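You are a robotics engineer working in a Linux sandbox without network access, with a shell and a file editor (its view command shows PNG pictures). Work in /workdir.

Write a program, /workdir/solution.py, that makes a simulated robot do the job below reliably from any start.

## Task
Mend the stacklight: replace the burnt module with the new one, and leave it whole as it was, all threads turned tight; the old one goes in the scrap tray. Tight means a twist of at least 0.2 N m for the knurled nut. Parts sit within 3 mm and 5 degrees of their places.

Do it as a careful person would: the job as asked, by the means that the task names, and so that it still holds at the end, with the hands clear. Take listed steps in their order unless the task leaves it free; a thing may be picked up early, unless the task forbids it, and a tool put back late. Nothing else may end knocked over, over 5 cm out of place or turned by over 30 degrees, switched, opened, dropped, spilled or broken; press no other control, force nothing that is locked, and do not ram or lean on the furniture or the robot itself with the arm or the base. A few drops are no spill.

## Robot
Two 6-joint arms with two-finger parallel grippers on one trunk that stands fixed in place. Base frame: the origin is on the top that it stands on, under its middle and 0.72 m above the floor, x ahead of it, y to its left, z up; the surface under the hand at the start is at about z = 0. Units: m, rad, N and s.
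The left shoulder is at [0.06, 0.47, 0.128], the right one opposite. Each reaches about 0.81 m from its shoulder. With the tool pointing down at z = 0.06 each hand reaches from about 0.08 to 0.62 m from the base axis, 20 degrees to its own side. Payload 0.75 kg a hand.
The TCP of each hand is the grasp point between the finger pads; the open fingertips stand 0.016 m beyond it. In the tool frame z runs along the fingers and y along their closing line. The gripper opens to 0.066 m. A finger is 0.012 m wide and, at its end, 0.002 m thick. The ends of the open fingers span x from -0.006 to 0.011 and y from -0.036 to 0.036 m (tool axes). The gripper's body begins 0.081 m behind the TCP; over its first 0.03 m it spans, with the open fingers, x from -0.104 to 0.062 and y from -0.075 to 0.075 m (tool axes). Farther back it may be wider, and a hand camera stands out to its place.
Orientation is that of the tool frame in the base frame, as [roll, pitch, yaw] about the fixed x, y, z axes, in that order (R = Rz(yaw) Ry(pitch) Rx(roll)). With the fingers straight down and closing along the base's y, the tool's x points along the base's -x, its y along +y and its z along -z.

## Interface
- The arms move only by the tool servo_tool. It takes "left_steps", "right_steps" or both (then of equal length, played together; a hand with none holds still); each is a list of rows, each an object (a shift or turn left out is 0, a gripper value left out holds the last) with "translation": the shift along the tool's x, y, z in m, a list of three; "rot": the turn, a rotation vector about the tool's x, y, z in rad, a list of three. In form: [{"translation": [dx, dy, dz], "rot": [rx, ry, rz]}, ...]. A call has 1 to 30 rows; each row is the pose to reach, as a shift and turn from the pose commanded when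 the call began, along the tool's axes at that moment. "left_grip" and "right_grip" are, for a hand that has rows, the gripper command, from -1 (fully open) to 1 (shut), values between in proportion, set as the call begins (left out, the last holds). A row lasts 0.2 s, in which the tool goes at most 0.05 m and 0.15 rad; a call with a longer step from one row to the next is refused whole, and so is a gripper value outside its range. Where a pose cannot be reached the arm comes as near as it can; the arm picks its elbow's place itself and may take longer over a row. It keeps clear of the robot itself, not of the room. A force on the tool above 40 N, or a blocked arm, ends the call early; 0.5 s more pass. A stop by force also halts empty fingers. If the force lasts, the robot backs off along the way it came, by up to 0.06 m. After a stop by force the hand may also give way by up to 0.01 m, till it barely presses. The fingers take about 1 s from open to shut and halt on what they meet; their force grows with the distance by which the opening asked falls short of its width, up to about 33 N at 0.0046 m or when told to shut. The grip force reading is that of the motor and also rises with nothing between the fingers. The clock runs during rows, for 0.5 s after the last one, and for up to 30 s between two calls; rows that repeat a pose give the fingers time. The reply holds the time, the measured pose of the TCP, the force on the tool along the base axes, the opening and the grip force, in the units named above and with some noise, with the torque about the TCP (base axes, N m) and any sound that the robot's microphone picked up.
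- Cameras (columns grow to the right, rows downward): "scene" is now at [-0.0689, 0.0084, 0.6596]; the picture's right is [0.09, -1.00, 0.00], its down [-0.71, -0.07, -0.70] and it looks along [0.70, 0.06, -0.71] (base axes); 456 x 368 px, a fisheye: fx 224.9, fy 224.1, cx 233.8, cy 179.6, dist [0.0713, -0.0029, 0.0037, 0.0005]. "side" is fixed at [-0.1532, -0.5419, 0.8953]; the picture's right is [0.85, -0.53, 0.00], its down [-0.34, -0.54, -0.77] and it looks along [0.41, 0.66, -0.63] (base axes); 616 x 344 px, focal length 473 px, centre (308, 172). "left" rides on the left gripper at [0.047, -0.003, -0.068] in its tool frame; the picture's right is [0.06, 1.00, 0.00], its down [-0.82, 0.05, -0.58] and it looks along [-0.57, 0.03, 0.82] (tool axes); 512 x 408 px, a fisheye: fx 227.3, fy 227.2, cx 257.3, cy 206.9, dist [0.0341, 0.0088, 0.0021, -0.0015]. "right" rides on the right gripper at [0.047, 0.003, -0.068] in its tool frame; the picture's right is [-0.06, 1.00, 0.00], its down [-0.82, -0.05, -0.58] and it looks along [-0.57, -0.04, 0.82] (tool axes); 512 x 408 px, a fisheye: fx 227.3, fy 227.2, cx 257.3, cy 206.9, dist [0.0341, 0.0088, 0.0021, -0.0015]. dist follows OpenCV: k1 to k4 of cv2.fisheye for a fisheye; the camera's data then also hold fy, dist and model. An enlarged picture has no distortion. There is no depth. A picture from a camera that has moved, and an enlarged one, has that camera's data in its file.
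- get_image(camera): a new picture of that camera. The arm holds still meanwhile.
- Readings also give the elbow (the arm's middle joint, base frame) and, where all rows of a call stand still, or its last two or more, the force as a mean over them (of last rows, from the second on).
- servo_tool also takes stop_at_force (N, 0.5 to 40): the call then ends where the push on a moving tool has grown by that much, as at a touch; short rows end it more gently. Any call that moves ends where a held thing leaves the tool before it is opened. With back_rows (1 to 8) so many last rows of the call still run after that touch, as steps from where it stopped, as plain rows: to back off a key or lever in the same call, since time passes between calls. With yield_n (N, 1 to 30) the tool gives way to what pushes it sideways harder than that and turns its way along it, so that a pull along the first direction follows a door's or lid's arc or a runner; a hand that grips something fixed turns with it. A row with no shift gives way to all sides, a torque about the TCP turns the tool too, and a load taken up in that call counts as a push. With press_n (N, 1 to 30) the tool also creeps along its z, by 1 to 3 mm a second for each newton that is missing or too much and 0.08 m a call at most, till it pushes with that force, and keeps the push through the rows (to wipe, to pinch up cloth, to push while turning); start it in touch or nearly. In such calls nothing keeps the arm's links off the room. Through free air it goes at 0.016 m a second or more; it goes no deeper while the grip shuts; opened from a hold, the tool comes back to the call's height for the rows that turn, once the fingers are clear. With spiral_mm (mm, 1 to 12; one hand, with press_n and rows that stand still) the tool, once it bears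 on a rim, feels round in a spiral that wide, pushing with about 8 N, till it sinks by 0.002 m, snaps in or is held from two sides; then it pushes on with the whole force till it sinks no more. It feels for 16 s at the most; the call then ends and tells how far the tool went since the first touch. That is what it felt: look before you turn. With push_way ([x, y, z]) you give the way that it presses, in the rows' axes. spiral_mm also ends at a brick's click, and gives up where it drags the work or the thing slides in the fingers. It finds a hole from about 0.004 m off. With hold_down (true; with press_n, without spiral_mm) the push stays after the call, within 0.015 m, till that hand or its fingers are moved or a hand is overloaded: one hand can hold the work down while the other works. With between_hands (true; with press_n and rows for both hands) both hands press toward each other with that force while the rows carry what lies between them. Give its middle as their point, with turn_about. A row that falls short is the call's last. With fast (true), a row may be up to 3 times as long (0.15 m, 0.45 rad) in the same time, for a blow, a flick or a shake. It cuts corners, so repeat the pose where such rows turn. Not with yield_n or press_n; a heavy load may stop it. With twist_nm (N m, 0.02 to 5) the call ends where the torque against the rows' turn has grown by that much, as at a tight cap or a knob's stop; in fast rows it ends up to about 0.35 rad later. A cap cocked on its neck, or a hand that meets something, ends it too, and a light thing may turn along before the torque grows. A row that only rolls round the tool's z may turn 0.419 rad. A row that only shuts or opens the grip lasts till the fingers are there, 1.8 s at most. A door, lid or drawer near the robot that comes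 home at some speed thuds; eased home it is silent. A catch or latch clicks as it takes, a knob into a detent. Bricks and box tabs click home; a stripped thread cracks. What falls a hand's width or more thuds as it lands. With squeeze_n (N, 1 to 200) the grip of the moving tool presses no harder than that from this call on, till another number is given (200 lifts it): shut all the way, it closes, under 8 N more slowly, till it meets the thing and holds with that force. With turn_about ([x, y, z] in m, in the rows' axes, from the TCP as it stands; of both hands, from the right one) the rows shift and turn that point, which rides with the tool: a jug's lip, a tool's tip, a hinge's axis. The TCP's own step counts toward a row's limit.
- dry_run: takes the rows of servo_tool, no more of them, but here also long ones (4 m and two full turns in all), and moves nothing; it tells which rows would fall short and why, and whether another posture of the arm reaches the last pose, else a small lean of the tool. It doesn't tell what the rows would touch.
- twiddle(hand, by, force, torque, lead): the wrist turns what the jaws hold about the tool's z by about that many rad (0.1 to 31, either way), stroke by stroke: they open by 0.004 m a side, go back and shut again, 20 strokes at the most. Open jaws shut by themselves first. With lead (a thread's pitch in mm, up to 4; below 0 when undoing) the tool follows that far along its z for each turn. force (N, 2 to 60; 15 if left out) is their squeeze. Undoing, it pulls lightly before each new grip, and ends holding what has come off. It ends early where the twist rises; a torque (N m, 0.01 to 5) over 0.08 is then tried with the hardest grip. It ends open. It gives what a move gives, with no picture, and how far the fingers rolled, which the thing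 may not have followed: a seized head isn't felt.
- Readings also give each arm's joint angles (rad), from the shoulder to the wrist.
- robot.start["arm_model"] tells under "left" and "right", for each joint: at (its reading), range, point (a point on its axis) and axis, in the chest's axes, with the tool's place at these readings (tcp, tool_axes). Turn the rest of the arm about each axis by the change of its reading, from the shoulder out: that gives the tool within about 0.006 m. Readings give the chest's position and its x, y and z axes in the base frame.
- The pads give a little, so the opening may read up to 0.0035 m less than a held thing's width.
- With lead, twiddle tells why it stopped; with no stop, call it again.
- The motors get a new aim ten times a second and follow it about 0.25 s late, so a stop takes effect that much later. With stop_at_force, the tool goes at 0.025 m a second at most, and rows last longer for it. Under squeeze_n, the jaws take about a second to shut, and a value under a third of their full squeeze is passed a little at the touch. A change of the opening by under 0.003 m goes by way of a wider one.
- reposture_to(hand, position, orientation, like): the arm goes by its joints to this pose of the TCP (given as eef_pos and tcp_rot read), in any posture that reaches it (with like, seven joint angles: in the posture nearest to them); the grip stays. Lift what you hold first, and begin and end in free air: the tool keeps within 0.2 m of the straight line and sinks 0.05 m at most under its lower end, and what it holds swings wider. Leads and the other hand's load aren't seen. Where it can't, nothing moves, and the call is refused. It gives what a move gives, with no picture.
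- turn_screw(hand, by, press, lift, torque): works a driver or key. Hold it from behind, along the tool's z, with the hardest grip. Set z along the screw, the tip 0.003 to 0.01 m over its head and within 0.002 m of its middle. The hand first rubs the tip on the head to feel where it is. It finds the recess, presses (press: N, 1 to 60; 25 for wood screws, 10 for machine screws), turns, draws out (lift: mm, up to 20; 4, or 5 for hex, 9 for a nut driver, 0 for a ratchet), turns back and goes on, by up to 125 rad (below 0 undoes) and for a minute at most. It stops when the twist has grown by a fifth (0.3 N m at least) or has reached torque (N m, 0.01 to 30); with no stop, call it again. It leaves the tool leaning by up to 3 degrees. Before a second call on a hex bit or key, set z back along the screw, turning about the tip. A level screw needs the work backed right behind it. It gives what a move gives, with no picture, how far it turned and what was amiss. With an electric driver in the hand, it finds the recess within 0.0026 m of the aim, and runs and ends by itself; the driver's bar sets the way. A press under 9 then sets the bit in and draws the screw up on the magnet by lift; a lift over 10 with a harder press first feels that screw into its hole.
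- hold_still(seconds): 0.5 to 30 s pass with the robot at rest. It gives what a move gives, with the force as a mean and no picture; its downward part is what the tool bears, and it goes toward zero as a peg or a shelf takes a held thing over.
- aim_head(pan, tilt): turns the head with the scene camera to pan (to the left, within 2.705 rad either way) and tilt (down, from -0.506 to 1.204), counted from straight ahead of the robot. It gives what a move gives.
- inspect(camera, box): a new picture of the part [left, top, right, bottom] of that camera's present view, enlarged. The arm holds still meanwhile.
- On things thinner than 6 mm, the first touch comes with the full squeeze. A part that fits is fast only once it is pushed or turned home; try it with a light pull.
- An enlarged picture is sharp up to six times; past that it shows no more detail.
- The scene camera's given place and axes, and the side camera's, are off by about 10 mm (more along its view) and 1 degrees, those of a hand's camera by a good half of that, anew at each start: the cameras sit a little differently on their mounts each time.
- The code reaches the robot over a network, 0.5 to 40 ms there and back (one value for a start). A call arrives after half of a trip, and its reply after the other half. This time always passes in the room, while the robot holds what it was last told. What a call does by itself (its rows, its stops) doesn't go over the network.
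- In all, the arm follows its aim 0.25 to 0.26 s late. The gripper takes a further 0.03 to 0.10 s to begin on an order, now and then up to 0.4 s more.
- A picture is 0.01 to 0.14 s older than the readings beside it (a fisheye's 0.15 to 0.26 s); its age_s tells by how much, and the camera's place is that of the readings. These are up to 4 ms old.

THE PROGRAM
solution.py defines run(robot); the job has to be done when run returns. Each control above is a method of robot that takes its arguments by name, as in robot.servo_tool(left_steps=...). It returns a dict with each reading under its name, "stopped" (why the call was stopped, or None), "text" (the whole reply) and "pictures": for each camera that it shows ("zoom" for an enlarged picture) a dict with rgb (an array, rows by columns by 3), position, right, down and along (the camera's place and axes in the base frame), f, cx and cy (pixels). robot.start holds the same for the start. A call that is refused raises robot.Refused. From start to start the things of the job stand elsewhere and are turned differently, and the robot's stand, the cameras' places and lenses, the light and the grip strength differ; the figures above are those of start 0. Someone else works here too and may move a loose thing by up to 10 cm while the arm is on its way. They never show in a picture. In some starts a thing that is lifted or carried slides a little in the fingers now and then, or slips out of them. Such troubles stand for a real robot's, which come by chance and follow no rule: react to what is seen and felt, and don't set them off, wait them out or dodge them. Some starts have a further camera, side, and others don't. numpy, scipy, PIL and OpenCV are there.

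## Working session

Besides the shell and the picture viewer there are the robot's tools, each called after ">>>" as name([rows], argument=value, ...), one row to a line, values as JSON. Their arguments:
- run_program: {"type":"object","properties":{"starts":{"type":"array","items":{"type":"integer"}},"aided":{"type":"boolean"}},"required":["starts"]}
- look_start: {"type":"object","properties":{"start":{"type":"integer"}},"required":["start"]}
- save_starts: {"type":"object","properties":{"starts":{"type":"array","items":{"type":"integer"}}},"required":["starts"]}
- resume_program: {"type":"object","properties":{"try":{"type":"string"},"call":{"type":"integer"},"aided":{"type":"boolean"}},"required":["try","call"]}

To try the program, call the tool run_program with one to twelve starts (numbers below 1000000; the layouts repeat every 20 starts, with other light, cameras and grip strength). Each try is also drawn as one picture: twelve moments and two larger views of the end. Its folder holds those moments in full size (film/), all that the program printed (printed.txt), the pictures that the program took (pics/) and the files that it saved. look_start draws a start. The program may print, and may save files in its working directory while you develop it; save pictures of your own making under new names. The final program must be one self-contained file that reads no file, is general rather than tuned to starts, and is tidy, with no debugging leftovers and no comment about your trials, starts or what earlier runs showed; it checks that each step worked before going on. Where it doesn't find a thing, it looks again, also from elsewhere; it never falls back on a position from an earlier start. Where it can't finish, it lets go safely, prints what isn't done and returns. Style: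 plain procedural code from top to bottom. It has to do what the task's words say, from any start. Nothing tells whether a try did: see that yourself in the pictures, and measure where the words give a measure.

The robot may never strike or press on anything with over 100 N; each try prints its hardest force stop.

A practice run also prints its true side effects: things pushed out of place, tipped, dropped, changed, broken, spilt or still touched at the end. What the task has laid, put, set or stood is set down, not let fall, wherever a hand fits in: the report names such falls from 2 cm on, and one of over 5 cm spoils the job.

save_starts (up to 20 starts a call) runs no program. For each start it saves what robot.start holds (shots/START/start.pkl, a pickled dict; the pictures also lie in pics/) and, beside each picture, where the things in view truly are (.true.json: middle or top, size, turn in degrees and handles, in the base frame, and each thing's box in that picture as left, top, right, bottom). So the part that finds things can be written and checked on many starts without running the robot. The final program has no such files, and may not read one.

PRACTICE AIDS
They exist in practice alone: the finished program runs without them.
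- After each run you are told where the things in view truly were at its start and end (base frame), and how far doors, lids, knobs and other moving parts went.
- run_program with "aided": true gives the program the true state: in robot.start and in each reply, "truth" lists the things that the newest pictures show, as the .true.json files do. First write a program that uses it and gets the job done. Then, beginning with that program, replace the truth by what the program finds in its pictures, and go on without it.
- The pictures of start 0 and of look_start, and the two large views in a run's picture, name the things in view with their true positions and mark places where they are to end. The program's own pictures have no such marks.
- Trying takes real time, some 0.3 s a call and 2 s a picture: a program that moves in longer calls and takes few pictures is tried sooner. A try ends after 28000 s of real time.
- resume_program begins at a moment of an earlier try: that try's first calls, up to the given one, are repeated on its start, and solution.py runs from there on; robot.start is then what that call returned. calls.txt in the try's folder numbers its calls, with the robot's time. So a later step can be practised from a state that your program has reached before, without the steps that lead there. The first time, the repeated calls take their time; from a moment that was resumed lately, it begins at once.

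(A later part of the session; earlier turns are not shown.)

```bash
cd /workdir && sed -n 860,1400p src.py; cat dev/debug.py; cat mk.sh
```

```text
    lead = lower(job, arm, foot_in_hand(part), place - 0.02 * UP, upright, steer=0.3)
    position, axes = tool_pose(job, arm)
    foot = position + axes @ foot_in_hand(part)
    if not lead or foot[2] > place[2] + 0.014:
        shift(job, arm, 0.06 * UP)
        raise Setback(f"the {part.name} did not come to stand where it should")
    part.place, part.pose, part.gripped = "bench", (foot + part.height * upright, swing(UP, upright)), axes
    let_go(job, arm, lead, 0.07)


def free_places(job, arm, part, picture):
    """Free patches of the mat, best first: near the stacklight, and off the middle unless the other arm is to come."""
    free = (top_view(picture, colour_masks(picture)["mat"], 0) > 0.5).astype(np.uint8)
    space = CELL * cv2.distanceTransform(cv2.medianBlur(free, 3), cv2.DIST_L2, 5)
    for other in job.parts.values():
        if other.place == "bench":
            space = np.minimum(space, apart(GRID, other.pose[0]) - other.radius)
    farther = np.maximum(apart(GRID, arm.shoulder), apart(GRID, part.grasp[0].shoulder))
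    cost = apart(GRID, job.foot) + 0.6 * farther + 2 * np.maximum(farther - 0.48, 0) - 1.5 * np.minimum(space, 0.075)
    cost[(space < 0.048) | (apart(GRID, job.foot) < 0.11) | (GRID[..., 0] < 0.1) | (farther > 0.62)] = np.inf
    while np.isfinite(cost.min()):
        place, _ = best_cell(-cost)
        cost[apart(GRID, place) < 0.018] = np.inf
        yield place


def park(job, arm, part):
    """Sets the held part down on a free patch of the mat, where the grasp that it needs next can take it."""
    for margin in (0.03, 0.03, 0.015):
        for place in free_places(job, arm, part, survey(job)):
            pose = room_over(job, part.grasp, place) > margin and set_down_pose(job, arm, part, place, margin)
            if pose and plan_route(job, arm, above(pose, 0.06)) is not None:
                travel(job, arm, above(pose, 0.06))
                stand_on(job, arm, part, place, pose)
                return
        travel(job, arm, arm.home)
    raise GiveUp(f"there is no free place for the {part.name}")


def find_tray(job):
    for picture in vantage_pictures(job):
        tray = spot_tray(picture)
        if tray is not None:
            return tray
    raise GiveUp("the scrap tray is nowhere to be seen")


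def scrap(job, arm, part):
    """Sets the held part down in the tray, or parks it for another grasp where this one has no room there."""
    tray = find_tray(job)
    grasps = [(other, lean) for other in job.arms.values() for lean in np.radians([0, 15, 25])]
    part.grasp = max(grasps, key=lambda grasp: min(room_over(job, grasp, tray), 0.035) - 0.01 * grasp[1])
    best = room_over(job, part.grasp, tray)
    if best < 0.008:
        raise GiveUp("the scrap tray is out of reach")
    pose = set_down_pose(job, arm, part, tray, min(0.02, 0.6 * best))
    if pose is None:
        park(job, arm, part)
        return
    travel(job, arm, above(pose, 0.075))
    picture = survey(job)
    if top_view(picture, colour_masks(picture)["mat"], 0.02)[apart(GRID, tray) < 0.045].mean() > 0.03:
        travel(job, arm, arm.home)
        raise Setback("the scrap tray has been moved")
    stand_on(job, arm, part, tray, pose)
    travel(job, arm, arm.home)
    if apart(find_tray(job), part.pose[0]) < 0.035:
        part.place = "tray"


def plan_pick(job, part, picture):
    """The arm and tool axes for picking a part off the bench, and their lean; best first."""
    things = tall_things(job)
    centre = part.pose[0]
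    clutter = 1 - top_view(picture, colour_masks(picture)["mat"], 0)
    shadow = unit((centre - picture.position) * [1, 1, 0]) * 0.3 * part.height
    clutter[apart(GRID, centre + shadow) < part.radius + 0.012] = 0
    clutter = mean_around(clutter, 0, 0.012)
    options = []
    for arm in job.arms.values():
        outward = heading(centre - arm.shoulder)
        for lean in {part.grasp[1], *np.radians([0, 15, -15, 25, -25, 35, -35])}:
            direct = arm is part.grasp[0] and lean == part.grasp[1]
            for spin in np.radians(np.arange(-150, 151, 15)):
                axes = swing(UP, bench_upright(job, arm, centre)) @ facing(outward + spin, lean)
                pose = grip_pose(part, part.pose, axes)
                gap = min(room(arm, above(pose, z), things) for z in (0, 0.035, 0.07))
                if gap < 0.006:
                    continue
                tips = [centre + side * (OPENING / 2 + 0.008) * axes[:, 1] for side in (-1, 1)]
                cells = np.round((np.array(tips) - GRID[0, 0])[:, :2] / CELL).astype(int)
                crowd = clutter[tuple(np.clip(cells, 0, np.array(clutter.shape) - 1).T)].max()
                twist = abs(spin) if part.gripped is None else np.linalg.norm(turn_vector(axes @ part.gripped.T))
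                cost = (0 if direct else 1 + 0.3 * (arm is not part.grasp[0]) + abs(lean)) + 0.15 * twist
                options.append((cost + 0.8 * crowd + 90 * max(0.028 - gap, 0), arm, axes, lean))
    return [option[1:] for option in sorted(options, key=lambda option: option[0])]


def hover_over(job, part, picture):
    """Brings a hand above where a part is thought to stand and measures it. Gives that arm and its axes, or None."""
    for span in ((0.03, 0.012), (0.012, 0.01)):
        for arm, axes, lean in plan_pick(job, part, picture)[:12]:
            pose = above(grip_pose(part, part.pose, axes), part.depth + 0.05)
            if plan_route(job, arm, pose) is not None:
                break
        else:
            return None
        guess = (part.pose[0], swing(UP, bench_upright(job, arm, part.pose[0])))
        travel(job, arm, pose)
        if arm.camera_error is None:
            calibrate_camera(job, arm)
        found = look_at(job, arm, part, [guess], span, 0.03)
        if found is None:
            return None
        part.pose, part.lean = found, lean
        grip = grip_pose(part, found, axes)
        if min(room(arm, above(grip, z), tall_things(job)) for z in (0, 0.03)) > 0.015:
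            break
    return arm, axes


def find_on_bench(job, part):
    """Looks for a loose part until a hand hovers over it. Gives that arm and its axes."""
    last_seen = part.pose
    for picture in vantage_pictures(job):
        part.pose = last_seen
        places = spot_part(job, picture, part)
        if part.place == "bench" and not any(apart(place, last_seen[0]) < 0.025 for place in places[:1]):
            places.insert(0, last_seen[0])
        part.place = "unknown"
        for place in places:
            part.pose = (place, np.eye(3))
            hover = hover_over(job, part, picture)
            if hover:
                return hover
    part.pose = last_seen
    raise GiveUp(f"the {part.name} is nowhere to be found standing within reach")


def pick_up(job, part):
    """Lifts a part off the bench. Gives the arm that holds it."""
    arm, axes = find_on_bench(job, part)
    reach_around(job, arm, part, axes, 0.03)
    take_hold(job, arm, part)
    part.place = "hand"
    shift(job, arm, 0.06 * UP)
    return arm


# ---------------------------------------------------------------- work on the stacklight

def reach_on_stack(job, part):
    """Puts the working hand's open fingers around the topmost part of the stacklight."""
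    travel(job, job.worker, over_stack(job))
    pose = look_on_stack(job, part, (0.005, 0.009 if part.name == "nut" else 0.004))
    if pose is None:
        raise Setback(f"the {part.name} does not show on top of the stacklight")
    part.pose = pose
    reach_around(job, job.worker, part, job.work, 0.003)


def draw_off(job, part):
    """Draws the held part up off the rod."""
    arm = job.worker
    position, axes = tool_pose(job, arm)
    way = on_rod(job, ROD_TOP + 0.025) - position - axes @ foot_in_hand(part)
    part.place, part.lean = "hand", job.lean
    shift(job, arm, way, 0.015)
    look_in_hand(job, arm)


def take_off(job, part):
    reach_on_stack(job, part)
    take_hold(job, job.worker, part)
    look_in_hand(job, job.worker)
    if not part.depth - 0.004 < grip_depth(part) < part.height - 0.0012:
        raise Setback(f"the fingers hold the {part.name} too high or too low")
    job.seats[part.top] = part.pose[0]
    draw_off(job, part)


def enter_rod(job, part):
    """Lowers the held part until the rod's end is well inside its hole."""
    arm, upright = job.worker, job.upright[:, 2]
    depth = 0.004 if part.name == "nut" else 0.007
    across = 0.0013 * job.work[:, 1]
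    along = np.cross(upright, across)
    for offset in (0 * along, 0 * along, along, -along, across, -across, 2 * along, -2 * along):
        look_in_hand(job, arm)
        end = on_rod(job, ROD_TOP) + offset
        close_in(job, arm, holding_pose(part, end + 0.011 * upright, upright, job.work))
        lead = lower(job, arm, foot_in_hand(part), end - depth * upright, upright, 0.002)
        if not lead:
            return
        shift(job, arm, (lead + 0.022) * upright)
    raise Setback(f"the {part.name} does not go on to the rod")


def thread_on(job, part):
    """Slides the held part down the rod until it rests on the one below, and lets go."""
    arm, upright = job.worker, job.upright[:, 2]
    travel(job, arm, holding_pose(part, on_rod(job, ROD_TOP + 0.025), upright, job.work))
    enter_rod(job, part)
    if part.name == "nut":
        seat = on_rod(job, part.top - part.height)
    else:
        seat = job.seats[part.top] - part.height * upright
    position, axes = tool_pose(job, arm)
    way = seat + 0.01 * upright - position - axes @ foot_in_hand(part)
    if way[2] < -0.005:
        shift(job, arm, way, 0.012)
    lead = lower(job, arm, foot_in_hand(part), seat - 0.008 * upright, upright, 0.002, 0.0)
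    position, axes = tool_pose(job, arm)
    gap = (position + axes @ foot_in_hand(part) - seat) @ upright
    if gap > (0.009 if part.name == "nut" else 0.004):
        raise Setback(f"the {part.name} sticks on the rod")
    part.place = "stack"
    let_go(job, arm, lead, over_stack(job)[0][2] - position[2] + 0.003)
    if look_on_stack(job, part, (0.004, 0.009 if part.name == "nut" else 0.003)) is None:
        raise Setback(f"the {part.name} does not show in its place")


def stroke_span(job):
    """From which angle to which the working hand can turn about the rod, counted anticlockwise from its working pose."""
    others = tall_things(job)
    others = others[apart(others, job.foot) > 0.04]
    nut, limits = job.parts["nut"], []
    for way in (-0.1, 0.1):
        angle = 0.0
        while abs(angle) < 3:
            axes = turn((angle + way) * job.upright[:, 2]) @ job.work
            pose = grip_pose(nut, (on_rod(job, nut.top + 0.011), job.upright), axes)
            if room(job.worker, pose, others) < 0.015 or room(job.worker, above(pose, -0.011), others) < 0.015:
                break
            angle += way
        limits.append(angle)
    return limits


def spin_hand(job, angle, follow=False, step=None, **options):
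    """Turns the working hand anticlockwise about the rod, following the thread if asked. False where it was stopped."""
    arm, nut = job.worker, job.parts["nut"]
    position, axes = arm.aim
    axis = job.upright[:, 2] if job.lean else -axes[:, 2]
    count = max(int(np.ceil(abs(angle) / min(step or 1, 0.14 if job.lean else 0.4))), 1)
    poses = []
    for turned in angle * np.arange(1, count + 1) / count:
        new = turn(turned * axis) @ axes
        poses.append((position + (axes - new) @ pad_point(nut) + follow * turned * PITCH / (2 * np.pi) * axis, new))
    return play(job, arm, poses, **options)


def hand_angle(job, span):
    """How far the working hand stands turned anticlockwise from its working pose."""
    closing, home = job.worker.aim[1][:, 1], job.work[:, 1]
    angle = np.arctan2(np.cross(home, closing) @ job.upright[:, 2], home @ closing)
    middle = np.mean(span)
    return middle + (angle - middle + np.pi) % (2 * np.pi) - np.pi


def regrip_nut(job, span, angle):
    """Lets go of the nut, turns the hand to that angle, centres it on the nut and grips. Gives how far the nut is out."""
    arm, nut = job.worker, job.parts["nut"]
    set_fingers(job, arm, 0.046 if job.lean else 0.038)
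    spin_hand(job, angle - hand_angle(job, span))
    pose = look_at(job, arm, nut, [(nut.pose[0], job.upright)], (0.005, 0.004), 0.003)
    if pose is None:
        raise Setback("the nut does not show between the fingers")
    nut.pose = pose
    position, axes = tool_pose(job, arm)
    off = grip_pose(nut, pose, axes)[0] - position
    if np.linalg.norm(off) > 0.0012:
        shift(job, arm, 0.8 * off)
    take_hold(job, arm, nut)
    return (pose[0] - job.nut_home) @ job.upright[:, 2]


def nut_comes_off(job):
    """Tries the gripped nut with a light pull."""
    arm, upright = job.worker, job.upright[:, 2]
    before, pulled = tool_pose(job, arm)[0], 0.0
    while pulled < 0.005 + slack(arm) and upthrust(job, arm) > -16:
        shift(job, arm, 0.0025 * upright)
        pulled += 0.0025
        if (tool_pose(job, arm)[0] - before) @ upright > 0.0035:
            return True
    shift(job, arm, -pulled * upright)
    return False


def unscrew(job):
    """Undoes the nut stroke by stroke and lifts it off."""
    nut, span = job.parts["nut"], stroke_span(job)
    reach_on_stack(job, nut)
    while job.undone < 14 * 2 * np.pi:
        regrip_nut(job, span, span[0])
        spin_hand(job, span[1] - span[0], follow=True)
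        job.undone += span[1] - span[0]
        if job.undone > 5.5 * 2 * np.pi:
            if nut_comes_off(job):
                draw_off(job, nut)
                spin_hand(job, -hand_angle(job, span))
                return
    raise GiveUp("the nut does not come off")


def wrist_twist(job):
    """The torque that the wrist gives clockwise about the fingers."""
    return float(-np.array(job.reading[job.worker.name + "_torque"]) @ tool_pose(job, job.worker)[1][:, 2])


def tightening_stroke(job, span, friction):
    """Turns the gripped nut clockwise to the end of the span, in small steps once it resists. True when it is tight."""
    angle = FINE_TURN
    while hand_angle(job, span) > span[0] + FINE_TURN:
        stop = dict(twist_nm=0.1) if angle > FINE_TURN else {}
        whole = spin_hand(job, -angle, follow=True, step=0.15, **stop)
        twist = wrist_twist(job) - friction
        if twist > TIGHT:
            return True
        angle = min(2.0, hand_angle(job, span) - span[0]) if whole and twist < 0.07 else FINE_TURN
    return False


def screw_tight(job):
    """Runs the nut down stroke by stroke and turns it tight."""
    arm, nut, span = job.worker, job.parts["nut"], stroke_span(job)
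    reach_on_stack(job, nut)
    idle = []
    for _ in range(4):
        spin_hand(job, -FINE_TURN)
        idle.append(wrist_twist(job))
    for _ in range(int(110 / (span[1] - span[0]))):
        regrip_nut(job, span, span[1])
        if tightening_stroke(job, span, np.median(idle)):
            set_fingers(job, arm, 0.046)
            spin_hand(job, -hand_angle(job, span))
            let_go(job, arm, 0, 0.04)
            return
    raise GiveUp("the nut does not come tight")


# ---------------------------------------------------------------- the job

def regain_footing(job, part):
    """After a setback: frees a hand that holds nothing sure, and finds out where the part in work now is."""
    for arm in job.arms.values():
        if arm.held is not None and grip_width(job, arm) > 2 * arm.held.radius - 0.008 and part.place == "hand":
            return
        if grip_width(job, arm) < OPENING - 0.004:
            set_fingers(job, arm, OPENING)
        height = over_stack(job)[0][2] if apart(arm.aim[0], job.foot) < 0.03 else 0.09
        if arm.aim[0][2] < height:
            shift(job, arm, (height - arm.aim[0][2]) * UP)
    if part.place in ("hand", "stack"):
        if part.place == "hand":
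            part.pose = (job.worker.aim[0], np.eye(3))
        part.place = "stack"
        travel(job, job.worker, over_stack(job))
        if look_on_stack(job, part, (0.005, 0.009 if part.name == "nut" else 0.003)) is None:
            part.place = "unknown"


def bring(job, part, goal):
    """Takes a part from wherever it is to the goal: "bench", "tray" or "stack"."""
    setbacks = 0
    while part.place != goal:
        try:
            arm = next((arm for arm in job.arms.values() if arm.held is part), None)
            if part.place == "stack" and part.name == "nut":
                unscrew(job)
            elif part.place == "stack":
                take_off(job, part)
            elif arm is None:
                pick_up(job, part)
            elif goal == "tray":
                scrap(job, arm, part)
            elif goal == "stack" and arm is job.worker and part.lean == job.lean:
                thread_on(job, part)
            else:
                park(job, arm, part)
        except Setback as setback:
            print(f"Setback: {setback}.")
            setbacks += 1
            if setbacks > 6:
                raise GiveUp(str(setback)) from setback
            regain_footing(job, part)


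def run(robot):
    parts = {name: Record(name=name, place="unknown" if name == "new module" else "stack", pose=None, in_hand=None,
                          gripped=None, grasp=None, lean=0.0, **shape) for name, shape in PARTS.items()}
    job = Record(robot=robot, reading=robot.start, parts=parts, seats={}, undone=0.0, scene_error=np.zeros(3),
                 arms={hand: describe_arm(robot.start, hand) for hand in HANDS})
    steps = [(name, "bench") for name in ("nut", "cover", "buzzer", "red module")] + [("burnt module", "tray")]
    steps += [(name, "stack") for name in ("new module", "red module", "buzzer", "cover", "nut")]
    try:
        find_stacklight(job)
        while steps:
            bring(job, parts[steps[0][0]], steps[0][1])
            steps.pop(0)
        screw_tight(job)
        travel(job, job.worker, job.worker.home)
        print("The stacklight is mended.")
    except (GiveUp, Setback) as trouble:
        print(f"Stopped: {trouble}. Not done: {steps}")


# ================= development wrapper (not part of the final program)
import pickle as _pk, time as _time, traceback as _tb
np.set_printoptions(precision=4, suppress=True, linewidth=200)
_D = Record(job=None, fits=[], n=0, truth={}, moves=[], last=None)
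import builtins as _bi
_LOG = open('log.txt', 'w')
def print(*a, **k):
    _bi.print(*a, **k, file=_LOG, flush=True)
    t = ' '.join(map(str, a))
    if not t.startswith((' ', '[', 'tw[')): _bi.print(f'<{_D.n}>', t)
_NAMES = {'nut': 'knurled nut', 'cover': 'stacklight cover', 'buzzer': 'buzzer module'}
def _t():
    return round(_D.job.reading['t'], 1) if _D.job else 0
class _Rob:
    def __init__(s, r): s.r = r; s.start = r.start; s.Refused = r.Refused
    def __getattr__(s, n):
        f = getattr(s.r, n)
        def g(**k):
            _D.n += 1
            r = f(**k)
            for t in r.get('truth', []) or []:
                _D.truth[t['name']] = t
            if n == 'servo_tool':
                h = 'left' if 'left_steps' in k else 'right'
                extra = [l for l in r['text'].split('\n') if l and not l.startswith(('left_', 'right_', 'chest', 'head', 't:', 'stop', 'left joints', 'right joints'))]
                if r['stopped'] or extra: print(f'   [{_D.n}] t={r["t"]} STOP', r['stopped'], extra)
                _D.moves.append((_D.n, r['t'], h, len(k[h + '_steps']), k[h + '_steps'][-1], k.get(h + '_grip'), r[h + '_eef_pos'], r[h + '_tcp_rot'], r[h + '_force'], r[h + '_torque'], r[h + '_grip_width'], r[h + '_joint angles'], r[h + '_grasp_force']))
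            return r
        return g
_fit0 = fit_outline
def fit_outline(picture, outline, *a):
    out = _fit0(picture, outline, *a)
    (c, R), q = out
    _D.last = (picture, c, R, q, pixels(picture, c + outline((picture.position - c) @ R)[0] @ R.T))
    return out
def _keep(tag, extra):
    picture, c, R, q, uv = _D.last
    d = {k: v for k, v in vars(picture).items() if k not in ('tones', 'rgb')}
    _D.fits.append(dict(n=_D.n, tag=tag, png=cv2.imencode('.png', picture.rgb)[1], pic=d, c=c, R=R, q=q, uv=uv, **extra))
_look0 = look_at
def look_at(job, arm, part, guesses, span, tilt):
    r = _look0(job, arm, part, guesses, span, tilt); guess = guesses[0]; more_rings = ()
    picture, c, R, q, uv = _D.last
    t = _D.truth.get(_NAMES.get(part.name, part.name)); s = ''
    if t and 'centre' in t:
        s = f"true {t['centre']} yaw {t['yaw']} tilt {t['tilt']} err {((c - t['centre'] - UP * part.height / 2) * 1e3).round(1)}"
    p, A = picture.tool
    print(f'   [{_D.n}] look {part.name} q={q:.2f}{'' if r else ' REJECT'} d={((c - guess[0]) * 1e3).round(1)} tilt={np.degrees(R[:2, 2]).round(1)} hand={((c - p) @ A * 1e3).round(1)} {s}')
    _keep(part.name, dict(guess=guess, span=span, tilt=tilt, more=more_rings, truth=t, held=arm.held is not None))
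    return r
_up0 = measure_upright
def measure_upright(job, arm):
    r = _up0(job, arm); print('   upright', np.degrees(r[:2, 2]).round(2), round(_D.last[3], 2)); _keep('flange', {}); return r
_cal0 = calibrate_camera
def calibrate_camera(job, arm):
    _cal0(job, arm); print('   camera', arm.name, (arm.camera_error * 1e3).round(1), round(_D.last[3], 2)); _keep('fingers', {})
_lower0 = lower
def lower(job, arm, point, goal, axis, *a, **k):
    n = _D.n; f0 = upthrust(job, arm); r = _lower0(job, arm, point, goal, axis, *a, **k); p, A = tool_pose(job, arm)
    print(f'   [{n + 1}-{_D.n}] lower f0={f0} lead={r * 1e3:.1f} off={((p + A @ point - goal) * 1e3).round(1)} F={job.reading[arm.name + "_force"]}')
    return r
def _wrap(name):
    f = globals()[name]
    def g(job, *a, **k):
        _D.job = job
        print(f'[{_D.n}] t={_t()} {name}', *[x.name for x in a if hasattr(x, 'name')], *[x for x in a if isinstance(x, str)])
        r = f(job, *a, **k)
        if name in ('choose_worker',): print('   ->', r[0].name, np.degrees(r[1:]))
        if name in ('stroke_span', 'nut_comes_off'): print('   ->', r)
        if name == 'find_stacklight': print('   -> scene_error', job.scene_error, 'nut', job.nut_home)
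        return r
    globals()[name] = g
for _n in ('find_stacklight', 'choose_worker', 'unscrew', 'stroke_span', 'nut_comes_off', 'take_off', 'park', 'scrap', 'pick_up', 'thread_on', 'screw_tight', 'regain_footing'):
    if _n in globals(): _wrap(_n)
_tw0 = wrist_twist
def wrist_twist(job):
    r = _tw0(job); print(f'tw[{job.reading[job.worker.name + "_joint angles"][6]:.2f}:{r:.2f}]', end=' '); return r
_run0 = run
def run(robot):
    try:
        _run0(_Rob(robot))
    except Exception:
        print(_tb.format_exc()[-1500:])
    finally:
        if _D.job: _D.job.robot = None; _D.job.reading = dict(_D.job.reading); _pk.dump(_D.job, open('job.pkl', 'wb'))
        _pk.dump((_D.fits, _D.moves), open('dbg.pkl', 'wb'))
        print('END t', _t(), 'calls', _D.n)
#!/bin/sh
cd /workdir; cat src.py dev/debug.py > solution.py; python3 -c "import solution"
```

```bash
cd /workdir && ./mk.sh && cat dev/lay.py | head -40 && cat dev/load.py && ls runs | tail -8
```

```text
import json,glob,pickle,numpy as np
L={}
for s in range(20):
    T={}
    for f in glob.glob(f'shots/{s}/pics/*.true.json'):
        for t in json.load(open(f))['things']:
            T.setdefault(t['name'],[])
            if t not in T[t['name']] and all(np.linalg.norm(np.array(t.get('centre',t.get('top')))-np.array(u.get('centre',u.get('top'))))>0.002 for u in T[t['name']]): T[t['name']].append(t)
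    L[s]=T
if __name__=='__main__':
  for s,T in L.items():
    st=pickle.load(open(f'shots/{s}/start.pkl','rb'))
    g=lambda n:(T[n][0].get('centre',T[n][0].get('top'))[:2],T[n][0]['yaw']) if n in T else None
    print(s,'stack',g('knurled nut')[0],'new',g('new module'),'tray',g('scrap tray'),'leaf',g('stacklight leaflet'),'L',np.round(st['left_eef_pos'],2),'R',np.round(st['right_eef_pos'],2), 'sock',[ (n,g(n)[0]) for n in T if 'sock' in n])
  print(set(n for T in L.values() for n in T))
import sys; sys.path.insert(0,'/workdir')
import json,glob,pickle,os,cv2,numpy as np
import src
from src import Record
def pic(path):
    d=json.load(open(path[:-4]+'.json')); d['rgb']=cv2.imread(path)[...,::-1].copy(); return src.as_picture(d)
def fitpic(f):
    rgb=cv2.imdecode(f['png'],1); p=Record(**f['pic']); p.rgb=rgb; p.tones=cv2.GaussianBlur(16*np.sqrt(rgb.astype(np.float32)),(0,0),1.0); return p
def fits(run): return pickle.load(open(run+'/dbg.pkl','rb'))[0]
021_start1
021_start13
021_start15
021_start2
021_start7
021_start9
022_start5
022_start8
```

>>> run_program(starts=[1,2,4,7,9,13], aided=true)

```text
start 1: the program ran to its end; ended at 481 s after 428 calls; force stops 0; side effects: tw cover is still touched; picture: runs/023_start1/film.png
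truly, at the start (base frame, m): green module middle [0.266, 0.24, 0.086], turned -90.0 degrees; new module middle [0.301, 0.299, 0.016], turned -46.0 degrees; red module middle [0.266, 0.24, 0.15], turned -90.0 degrees; buzzer module middle [0.266, 0.24, 0.177], turned -90.0 degrees; stacklight cover middle [0.266, 0.24, 0.193], turned -90.0 degrees; knurled nut middle [0.266, 0.24, 0.21], turned -90.0 degrees; burnt module middle [0.266, 0.24, 0.118], turned -90.0 degrees; scrap tray top [0.341, 0.085, 0.004], turned -90.0 degrees; thumb nut middle [0.216, -0.33, 0.011], turned -90.0 degrees; flanged bush middle [0.241, -0.248, 0.018], turned -90.0 degrees; gear set leaflet middle [0.615, -0.39, 0.133], turned -90.0 degrees; stacklight leaflet middle [0.58, 0.278, 0.133], turned -88.0 degrees; flanged bush middle [0.241, -0.192, 0.018], turned -90.0 degrees; ring gear middle [0.386, -0.17, 0.012], turned -90.0 degrees; scrap tray middle [0.341, 0.085, 0.018], turned -90.0 degrees
truly, at the end (base frame, m): green module middle [0.266, 0.24, 0.086], turned -90.0 degrees; new module middle [0.266, 0.239, 0.118], turned 118.0 degrees; red module middle [0.266, 0.239, 0.15], turned -119.0 degrees; buzzer module middle [0.266, 0.239, 0.177], turned -89.0 degrees; stacklight cover middle [0.267, 0.239, 0.201], turned -89.0 degrees; knurled nut middle [0.109, 0.281, 0.011], turned 159.0 degrees; burnt module middle [0.348, 0.085, 0.02], turned -84.0 degrees; scrap tray top [0.341, 0.085, 0.004], turned -90.0 degrees; scrap tray middle [0.341, 0.085, 0.018], turned -90.0 degrees; socket middle [0.016, 0.18, 0.014], turned -96.0 degrees; stacklight leaflet middle [0.58, 0.278, 0.133], turned -88.0 degrees; thumb nut middle [0.216, -0.33, 0.011], turned -90.0 degrees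; flanged bush middle [0.241, -0.08, 0.018], turned -90.0 degrees; flanged bush middle [0.241, -0.248, 0.018], turned -90.0 degrees; gear set leaflet middle [0.615, -0.39, 0.133], turned -90.0 degrees; flanged bush middle [0.241, -0.136, 0.018], turned -90.0 degrees
<428> Setback: the cover sticks on the rod.
<428> Setback: the left arm has no clear way.
<428> Setback: the left arm has no clear way.
<428> Setback: the left arm has no clear way.
<428> Setback: the left arm has no clear way.
<428> Setback: the left arm has no clear way.
<428> Setback: the left arm has no clear way.
<428> Stopped: the left arm has no clear way. Not done: [('cover', 'stack'), ('nut', 'stack')]
<428> END t 480.7 calls 428

start 2: the program ran to its end; ended at 684 s after 580 calls; force stops 0; side effects: none; picture: runs/023_start2/film.png
truly, at the start (base frame, m): green module middle [0.266, 0.14, 0.086], turned -90.0 degrees; new module middle [0.322, 0.098, 0.016], turned 20.0 degrees; red module middle [0.266, 0.14, 0.15], turned -90.0 degrees; buzzer module middle [0.266, 0.14, 0.177], turned -90.0 degrees; stacklight cover middle [0.266, 0.14, 0.193], turned -90.0 degrees; knurled nut middle [0.266, 0.14, 0.21], turned -90.0 degrees; burnt module middle [0.266, 0.14, 0.118], turned -90.0 degrees; scrap tray top [0.192, -0.009, 0.004], turned 148.0 degrees; thumb nut middle [0.216, -0.43, 0.011], turned -90.0 degrees; flanged bush middle [0.241, -0.348, 0.018], turned -90.0 degrees; flanged bush middle [0.241, -0.292, 0.018], turned -90.0 degrees; ring gear middle [0.386, -0.27, 0.012], turned -90.0 degrees; gear set leaflet middle [0.615, -0.49, 0.133], turned -90.0 degrees; flanged bush middle [0.241, -0.236, 0.018], turned -90.0 degrees; flanged bush middle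 [0.241, -0.18, 0.018], turned -90.0 degrees; stacklight leaflet middle [0.568, 0.115, 0.133], turned -77.0 degrees
truly, at the end (base frame, m): green module middle [0.266, 0.14, 0.086], turned -90.0 degrees; new module middle [0.265, 0.14, 0.118], turned 173.0 degrees; red module middle [0.266, 0.14, 0.15], turned -105.0 degrees; buzzer module middle [0.266, 0.141, 0.177], turned -90.0 degrees; stacklight cover middle [0.266, 0.139, 0.193], turned -91.0 degrees; knurled nut middle [0.266, 0.14, 0.21], turned 114.0 degrees; burnt module middle [0.195, -0.004, 0.02], turned -104.0 degrees; scrap tray top [0.192, -0.009, 0.004], turned 148.0 degrees; thumb nut middle [0.216, -0.43, 0.011], turned -90.0 degrees; flanged bush middle [0.241, -0.348, 0.018], turned -90.0 degrees; flanged bush middle [0.241, -0.292, 0.018], turned -90.0 degrees; ring gear middle [0.386, -0.27, 0.012], turned -90.0 degrees; gear set leaflet middle [0.615, -0.49, 0.133], turned -90.0 degrees; flanged bush middle [0.241, -0.236, 0.018], turned -90.0 degrees; flanged bush middle [0.241, -0.18, 0.018], turned -90.0 degrees
<281> Setback: the new module is no longer under the hand.
<580> The stacklight is mended.
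<580> END t 683.8 calls 580

start 4: the program ran to its end; ended at 606 s after 538 calls; force stops 0; side effects: tw nut is still touched; picture: runs/023_start4/film.png
truly, at the start (base frame, m): green module middle [0.266, 0.14, 0.086], turned -90.0 degrees; new module middle [0.21, 0.098, 0.016], turned 39.0 degrees; red module middle [0.266, 0.14, 0.15], turned -90.0 degrees; buzzer module middle [0.266, 0.14, 0.177], turned -90.0 degrees; stacklight cover middle [0.266, 0.14, 0.193], turned -90.0 degrees; knurled nut middle [0.266, 0.14, 0.21], turned -90.0 degrees; burnt module middle [0.266, 0.14, 0.118], turned -90.0 degrees; scrap tray top [0.341, -0.015, 0.004], turned -90.0 degrees; thumb nut middle [0.216, -0.43, 0.011], turned -90.0 degrees; flanged bush middle [0.241, -0.348, 0.018], turned -90.0 degrees; flanged bush middle [0.241, -0.292, 0.018], turned -90.0 degrees; ring gear middle [0.386, -0.27, 0.012], turned -90.0 degrees; gear set leaflet middle [0.615, -0.49, 0.133], turned -90.0 degrees; flanged bush middle [0.241, -0.236, 0.018], turned -90.0 degrees; stacklight leaflet middle [0.571, 0.11, 0.133], turned -82.0 degrees; flanged bush middle [0.241, -0.18, 0.018], turned -90.0 degrees
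truly, at the end (base frame, m): green module middle [0.266, 0.14, 0.086], turned -90.0 degrees; new module middle [0.266, 0.141, 0.118], turned -87.0 degrees; red module middle [0.266, 0.14, 0.15], turned -119.0 degrees; buzzer module middle [0.266, 0.141, 0.177], turned -90.0 degrees; stacklight cover middle [0.265, 0.141, 0.194], turned -73.0 degrees; knurled nut middle [0.265, 0.143, 0.224], turned 136.0 degrees; burnt module middle [0.342, -0.019, 0.02], turned 27.0 degrees; scrap tray top [0.341, -0.015, 0.004], turned -90.0 degrees; scrap tray middle [0.341, -0.015, 0.018], turned -90.0 degrees; thumb nut middle [0.216, -0.43, 0.011], turned -90.0 degrees; socket middle [0.016, 0.08, 0.014], turned -96.0 degrees; stacklight leaflet middle [0.571, 0.11, 0.133], turned -82.0 degrees; flanged bush middle [0.241, -0.348, 0.018], turned -90.0 degrees; flanged bush middle [0.241, -0.292, 0.018], turned -90.0 degrees; ring gear middle [0.386, -0.27, 0.012], turned -90.0 degrees; gear set leaflet middle [0.615, -0.49, 0.133], turned -90.0 degrees
<261> Setback: the burnt module left the fingers.
<538> Setback: the nut sticks on the rod.
<538> Setback: the left arm has no clear way.
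<538> Setback: the left arm has no clear way.
<538> Setback: the left arm has no clear way.
<538> Setback: the left arm has no clear way.
<538> Setback: the left arm has no clear way.
<538> Setback: the left arm has no clear way.
<538> Stopped: the left arm has no clear way. Not done: [('nut', 'stack')]
<538> END t 606.0 calls 538

start 7: the program ran to its end; ended at 737 s after 625 calls; force stops 0; side effects: none; picture: runs/023_start7/film.png
truly, at the start (base frame, m): green module middle [0.266, 0.14, 0.086], turned -90.0 degrees; new module middle [0.17, 0.174, 0.016], turned -106.0 degrees; red module middle [0.266, 0.14, 0.15], turned -90.0 degrees; buzzer module middle [0.266, 0.14, 0.177], turned -90.0 degrees; stacklight cover middle [0.266, 0.14, 0.193], turned -90.0 degrees; knurled nut middle [0.266, 0.14, 0.21], turned -90.0 degrees; burnt module middle [0.266, 0.14, 0.118], turned -90.0 degrees; scrap tray top [0.341, -0.015, 0.004], turned -90.0 degrees; thumb nut middle [0.216, -0.43, 0.011], turned -90.0 degrees; flanged bush middle [0.241, -0.348, 0.018], turned -90.0 degrees; flanged bush middle [0.241, -0.292, 0.018], turned -90.0 degrees; ring gear middle [0.386, -0.27, 0.012], turned -90.0 degrees; gear set leaflet middle [0.615, -0.49, 0.133], turned -90.0 degrees; flanged bush middle [0.241, -0.236, 0.018], turned -90.0 degrees; stacklight leaflet middle [0.548, 0.085, 0.133], turned -87.0 degrees; flanged bush middle [0.241, -0.18, 0.018], turned -90.0 degrees
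truly, at the end (base frame, m): green module middle [0.266, 0.14, 0.086], turned -90.0 degrees; new module middle [0.267, 0.141, 0.118], turned -119.0 degrees; red module middle [0.266, 0.141, 0.15], turned -91.0 degrees; buzzer module middle [0.266, 0.141, 0.177], turned -91.0 degrees; stacklight cover middle [0.266, 0.141, 0.193], turned -91.0 degrees; knurled nut middle [0.266, 0.14, 0.21], turned 174.0 degrees; burnt module middle [0.362, -0.01, 0.02], turned 10.0 degrees; scrap tray top [0.344, -0.015, 0.004], turned -90.0 degrees; thumb nut middle [0.216, -0.43, 0.011], turned -90.0 degrees; flanged bush middle [0.241, -0.348, 0.018], turned -90.0 degrees; flanged bush middle [0.241, -0.292, 0.018], turned -90.0 degrees; ring gear middle [0.386, -0.27, 0.012], turned -90.0 degrees; gear set leaflet middle [0.615, -0.49, 0.133], turned -90.0 degrees; flanged bush middle [0.241, -0.236, 0.018], turned -90.0 degrees; flanged bush middle [0.241, -0.18, 0.018], turned -90.0 degrees
<625> The stacklight is mended.
<625> END t 736.7 calls 625

start 9: the program ran to its end; ended at 466 s after 351 calls; force stops 0; side effects: tw burnt is still touched; picture: runs/023_start9/film.png
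truly, at the start (base frame, m): green module middle [0.316, -0.01, 0.086], turned -90.0 degrees; new module middle [0.394, 0.034, 0.016], turned 146.0 degrees; red module middle [0.316, -0.01, 0.15], turned -90.0 degrees; buzzer module middle [0.316, -0.01, 0.177], turned -90.0 degrees; stacklight cover middle [0.316, -0.01, 0.193], turned -90.0 degrees; knurled nut middle [0.316, -0.01, 0.21], turned -90.0 degrees; burnt module middle [0.316, -0.01, 0.118], turned -90.0 degrees; scrap tray top [0.258, -0.129, 0.004], turned 88.0 degrees; scrap tray middle [0.258, -0.129, 0.018], turned 88.0 degrees; socket middle [0.066, -0.07, 0.014], turned -96.0 degrees; flanged bush middle [0.291, -0.33, 0.018], turned -90.0 degrees; flanged bush middle [0.291, -0.386, 0.018], turned -90.0 degrees; stacklight leaflet middle [0.593, -0.034, 0.133], turned -77.0 degrees
truly, at the end (base frame, m): green module middle [0.316, -0.01, 0.086], turned -90.0 degrees; new module middle [0.394, 0.034, 0.016], turned 146.0 degrees; red module middle [0.164, 0.057, 0.016], turned -107.0 degrees; buzzer module middle [0.233, 0.197, 0.011], turned -93.0 degrees; stacklight cover middle [0.334, 0.161, 0.006], turned 117.0 degrees; knurled nut middle [0.239, 0.109, 0.011], turned -54.0 degrees; burnt module middle [0.317, -0.013, 0.258], turned -89.0 degrees; scrap tray top [0.258, -0.129, 0.004], turned 88.0 degrees; scrap tray middle [0.258, -0.129, 0.018], turned 88.0 degrees; flanged bush middle [0.291, -0.498, 0.018], turned -90.0 degrees; flanged bush middle [0.291, -0.442, 0.018], turned -90.0 degrees; flanged bush middle [0.291, -0.386, 0.018], turned -90.0 degrees; stacklight leaflet middle [0.593, -0.034, 0.133], turned -77.0 degrees; thumb nut middle [0.266, -0.58, 0.011], turned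 -90.0 degrees; flanged bush middle [0.291, -0.33, 0.018], turned -90.0 degrees; ring gear middle [0.436, -0.42, 0.012], turned -90.0 degrees
<319> Setback: the burnt module is no longer under the hand.
<341> Setback: the left arm has no clear way.
<343> Setback: the left arm has no clear way.
<345> Setback: the left arm has no clear way.
<347> Setback: the left arm has no clear way.
<349> Setback: the left arm has no clear way.
<351> Setback: the left arm has no clear way.
<351> Stopped: the left arm has no clear way. Not done: [('burnt module', 'tray'), ('new module', 'stack'), ('red module', 'stack'), ('buzzer', 'stack'), ('cover', 'stack'), ('nut', 'stack')]
<351> END t 444.1 calls 351

start 13: the program ran to its end; ended at 703 s after 608 calls; force stops 0; side effects: none; picture: runs/023_start13/film.png
truly, at the start (base frame, m): green module middle [0.316, 0.14, 0.086], turned -90.0 degrees; new module middle [0.265, 0.065, 0.016], turned -127.0 degrees; red module middle [0.316, 0.14, 0.15], turned -90.0 degrees; buzzer module middle [0.316, 0.14, 0.177], turned -90.0 degrees; stacklight cover middle [0.316, 0.14, 0.193], turned -90.0 degrees; knurled nut middle [0.316, 0.14, 0.21], turned -90.0 degrees; burnt module middle [0.316, 0.14, 0.118], turned -90.0 degrees; scrap tray top [0.391, -0.015, 0.004], turned -90.0 degrees; thumb nut middle [0.266, -0.43, 0.011], turned -90.0 degrees; flanged bush middle [0.291, -0.348, 0.018], turned -90.0 degrees; flanged bush middle [0.291, -0.292, 0.018], turned -90.0 degrees; flanged bush middle [0.291, -0.236, 0.018], turned -90.0 degrees; ring gear middle [0.436, -0.27, 0.012], turned -90.0 degrees; flanged bush middle [0.291, -0.18, 0.018], turned -90.0 degrees; gear set leaflet middle [0.665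, -0.49, 0.133], turned -90.0 degrees; stacklight leaflet middle [0.578, 0.109, 0.133], turned -87.0 degrees
truly, at the end (base frame, m): green module middle [0.316, 0.14, 0.086], turned -90.0 degrees; new module middle [0.316, 0.14, 0.118], turned -61.0 degrees; red module middle [0.316, 0.14, 0.15], turned -118.0 degrees; buzzer module middle [0.316, 0.139, 0.177], turned -89.0 degrees; stacklight cover middle [0.316, 0.14, 0.193], turned -89.0 degrees; knurled nut middle [0.316, 0.14, 0.21], turned 130.0 degrees; burnt module middle [0.39, -0.03, 0.02], turned 5.0 degrees; scrap tray top [0.391, -0.015, 0.004], turned -90.0 degrees; thumb nut middle [0.266, -0.43, 0.011], turned -90.0 degrees; flanged bush middle [0.291, -0.348, 0.018], turned -90.0 degrees; flanged bush middle [0.291, -0.292, 0.018], turned -90.0 degrees; flanged bush middle [0.291, -0.236, 0.018], turned -90.0 degrees; ring gear middle [0.436, -0.27, 0.012], turned -90.0 degrees; flanged bush middle [0.291, -0.18, 0.018], turned -90.0 degrees; gear set leaflet middle [0.665, -0.49, 0.133], turned -90.0 degrees
<608> The stacklight is mended.
<608> END t 702.8 calls 608
```

```bash
cd /workdir && echo ---1; tail -32 runs/023_start1/log.txt | cut -c1-220 | head -18; echo ---4; grep -n "" runs/023_start4/log.txt | tail -30 | cut -c1-220 | head -16; echo ---9; tail -42 runs/023_start9/log.txt | cut -c1-220 | head -30
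```

```text
---1
   [372-382] lower f0=3.9 lead=0.0 off=[-0.1  1.  -0.5] F=[0.3, 1.8, 4.9]
   [384-390] lower f0=6.1 lead=3.7 off=[0.6 1.8 8.3] F=[-3.3, 8.6, 15.9]
   [394] look buzzer q=0.94 d=[-0.1 -1.   0.1] tilt=[-0.3  3.5] hand=[ 6.9  3.4 61.4] true [0.266, 0.239, 0.177] yaw -89.0 tilt 0 err [ -3.8 -10.4  -0.2]
[394] t=448.1 pick_up cover
   [398] look cover q=0.90 d=[ 3.8 -1.8  0.8] tilt=[-1.1  1.8] hand=[ 2.5  3.  67.1] true [0.254, 0.395, 0.006] yaw -53.0 tilt 0 err [ 0.8 -6.8  0.3]
   [401] look cover q=0.92 d=[-1.4  2.5 -1. ] tilt=[-1.2  2.2] hand=[ 7.   1.8 26.7] true [0.254, 0.395, 0.006] yaw -53.0 tilt 0 err [-0.6 -4.2 -0.7]
   [402-406] lower f0=4.9 lead=0.0 off=[ 0.5  0.3 -0.4] F=[0.3, 0.6, 5.3]
[408] t=463.1 thread_on cover
   [411] look cover q=0.85 d=[-0.1 -0.2  0.6] tilt=[-0.5  3.1] hand=[2.9 0.1 7.3] true [0.265, 0.243, 0.244] yaw -88.0 tilt 1 err [-4.4 -6.6  0.3]
   [413-424] lower f0=4.4 lead=0.0 off=[ 0.   1.  -0.7] F=[-2.7, 5.4, 7.0]
   [426-428] lower f0=5.9 lead=3.6 off=[ 0.8  1.  15.8] F=[-2.3, 5.9, 16.0]
Setback: the cover sticks on the rod.
[428] t=480.7 regain_footing cover
[428] t=480.7 thread_on cover
Setback: the left arm has no clear way.
[428] t=480.7 regain_footing cover
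[428] t=480.7 thread_on cover
Setback: the left arm has no clear way.
---4
126:   [508] look cover q=0.90 d=[-0.8  0.3 -0.4] tilt=[ 1.3 -0.8] hand=[-1.2  0.1 61.6] true [0.265, 0.141, 0.194] yaw -73.0 tilt 0 err [-1.7 -1.2 -1. ]
127:[508] t=575.9 pick_up nut
128:   [512] look nut q=0.93 d=[-1.3  0.6 -1.6] tilt=[ 0.7 -0.5] hand=[ 4.2 -1.9 69.2] true [0.161, 0.281, 0.011] yaw 134.0 tilt 0 err [-1.3 -1.4 -1.6]
129:   [515] look nut q=0.69 d=[-0.4  1.4  2.6] tilt=[ 0.6 -0.7] hand=[ 0.2  1.  22.9] true [0.161, 0.281, 0.011] yaw 134.0 tilt 0 err [-1.7 -0.1  1.1]
130:   [516-521] lower f0=4.7 lead=0.0 off=[0.3 0.7 0.4] F=[1.0, -1.7, 4.8]
131:[523] t=592.0 thread_on nut
132:   [526] look nut q=0.79 d=[ 2.  -2.3 -1.1] tilt=[0.1 1.1] hand=[-3.8  0.2  4.4] true [0.263, 0.138, 0.249] yaw 136.0 tilt 1 err [-1.4 -1.6 -1.6]
133:   [528-534] lower f0=3.9 lead=0.0 off=[0.6 0.4 0.2] F=[6.5, -9.7, 6.9]
134:   [535-538] lower f0=6.9 lead=8.0 off=[ 0.7  0.5 20.2] F=[6.0, -9.3, 13.7]
135:Setback: the nut sticks on the rod.
136:[538] t=606.0 regain_footing nut
137:[538] t=606.0 thread_on nut
138:Setback: the left arm has no clear way.
139:[538] t=606.0 regain_footing nut
140:[538] t=606.0 thread_on nut
141:Setback: the left arm has no clear way.
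---9
   [295] look red module q=0.70 d=[0.6 0.5 1.1] tilt=[ 2.4 -1. ] hand=[ 0.4 -0.1 -3.3] true [0.316, -0.01, 0.15] yaw -90.0 tilt 0 err [1.6 4.9 0.8]
   [298] look red module q=0.90 d=[ 1.1 -0.3  0.3] tilt=[2.  0.6] hand=[ 0.3 -0.1 -3.2] true [0.319, -0.013, 0.263] yaw -89.0 tilt 1 err [1.5 5.7 0.3]
[298] t=401.5 park left red module
   [302] look red module q=0.91 d=[ 0.7  0.  -0.8] tilt=[0.7 0.1] hand=[ 0.4 -0.1 -3. ] true [0.168, 0.063, 0.071] yaw -106.0 tilt 2 err [ 2.5  6.1 -0.6]
   [304-311] lower f0=1.0 lead=9.6 off=[ 1.4 -5.6 19.9] F=[0.2, -2.9, 15.4]
[313] t=417.0 take_off burnt module
   [316] look burnt module q=0.87 d=[-1.4  0.1  0.1] tilt=[ 2.  -0.3] hand=[ 26.9  -5.7 108.2] true [0.316, -0.01, 0.118] yaw -90.0 tilt 0 err [-2.5  5.1 -1.5]
   [319] look burnt module q=0.49 REJECT d=[3.8 0.4 2.4] tilt=[ 2.4 -0.4] hand=[ 4.2  2.  12.6] true [0.316, -0.01, 0.118] yaw -90.0 tilt 0 err [1.3 5.6 0.9]
Setback: the burnt module is no longer under the hand.
[319] t=424.1 regain_footing burnt module
   [323] look burnt module q=0.87 d=[-1.3  0.2  0.1] tilt=[ 2.  -0.3] hand=[ 30.1  -3.5 109. ] true [0.316, -0.01, 0.118] yaw -90.0 tilt 0 err [-2.5  5.2 -1.6]
[323] t=428.3 take_off burnt module
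   [326] look burnt module q=0.88 d=[-1.3  0.2  0. ] tilt=[ 1.9 -0.3] hand=[ 30.4  -3.6 109.2] true [0.316, -0.01, 0.118] yaw -90.0 tilt 0 err [-2.4  5.2 -1.6]
   [329] look burnt module q=0.86 d=[ 4.2 -0.5  0.9] tilt=[ 2.4 -0.6] hand=[ 0.9 -0.7 13.7] true [0.316, -0.01, 0.118] yaw -90.0 tilt 0 err [ 1.8  4.7 -0.7]
   [330-333] lower f0=2.4 lead=0.0 off=[-0.6  0.7 -0.2] F=[7.3, -11.1, 2.9]
   [336] look burnt module q=0.81 d=[ 0.7 -0.   0.2] tilt=[ 2.3 -0.4] hand=[ 0.2 -0.1  5.3] true [0.316, -0.01, 0.118] yaw -90.0 tilt 0 err [ 2.   4.1 -0.4]
   [339] look burnt module q=0.79 d=[0.7 0.6 1.2] tilt=[1.7 0.6] hand=[ 0.7 -0.1  4.3] true [0.317, -0.012, 0.259] yaw -89.0 tilt 1 err [2.  5.  0.2]
[339] t=444.1 scrap left burnt module
[340] t=444.1 park left burnt module
Setback: the left arm has no clear way.
[341] t=444.1 regain_footing burnt module
[341] t=444.1 scrap left burnt module
[342] t=444.1 park left burnt module
Setback: the left arm has no clear way.
[343] t=444.1 regain_footing burnt module
[343] t=444.1 scrap left burnt module
[344] t=444.1 park left burnt module
Setback: the left arm has no clear way.
[345] t=444.1 regain_footing burnt module
[345] t=444.1 scrap left burnt module
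```

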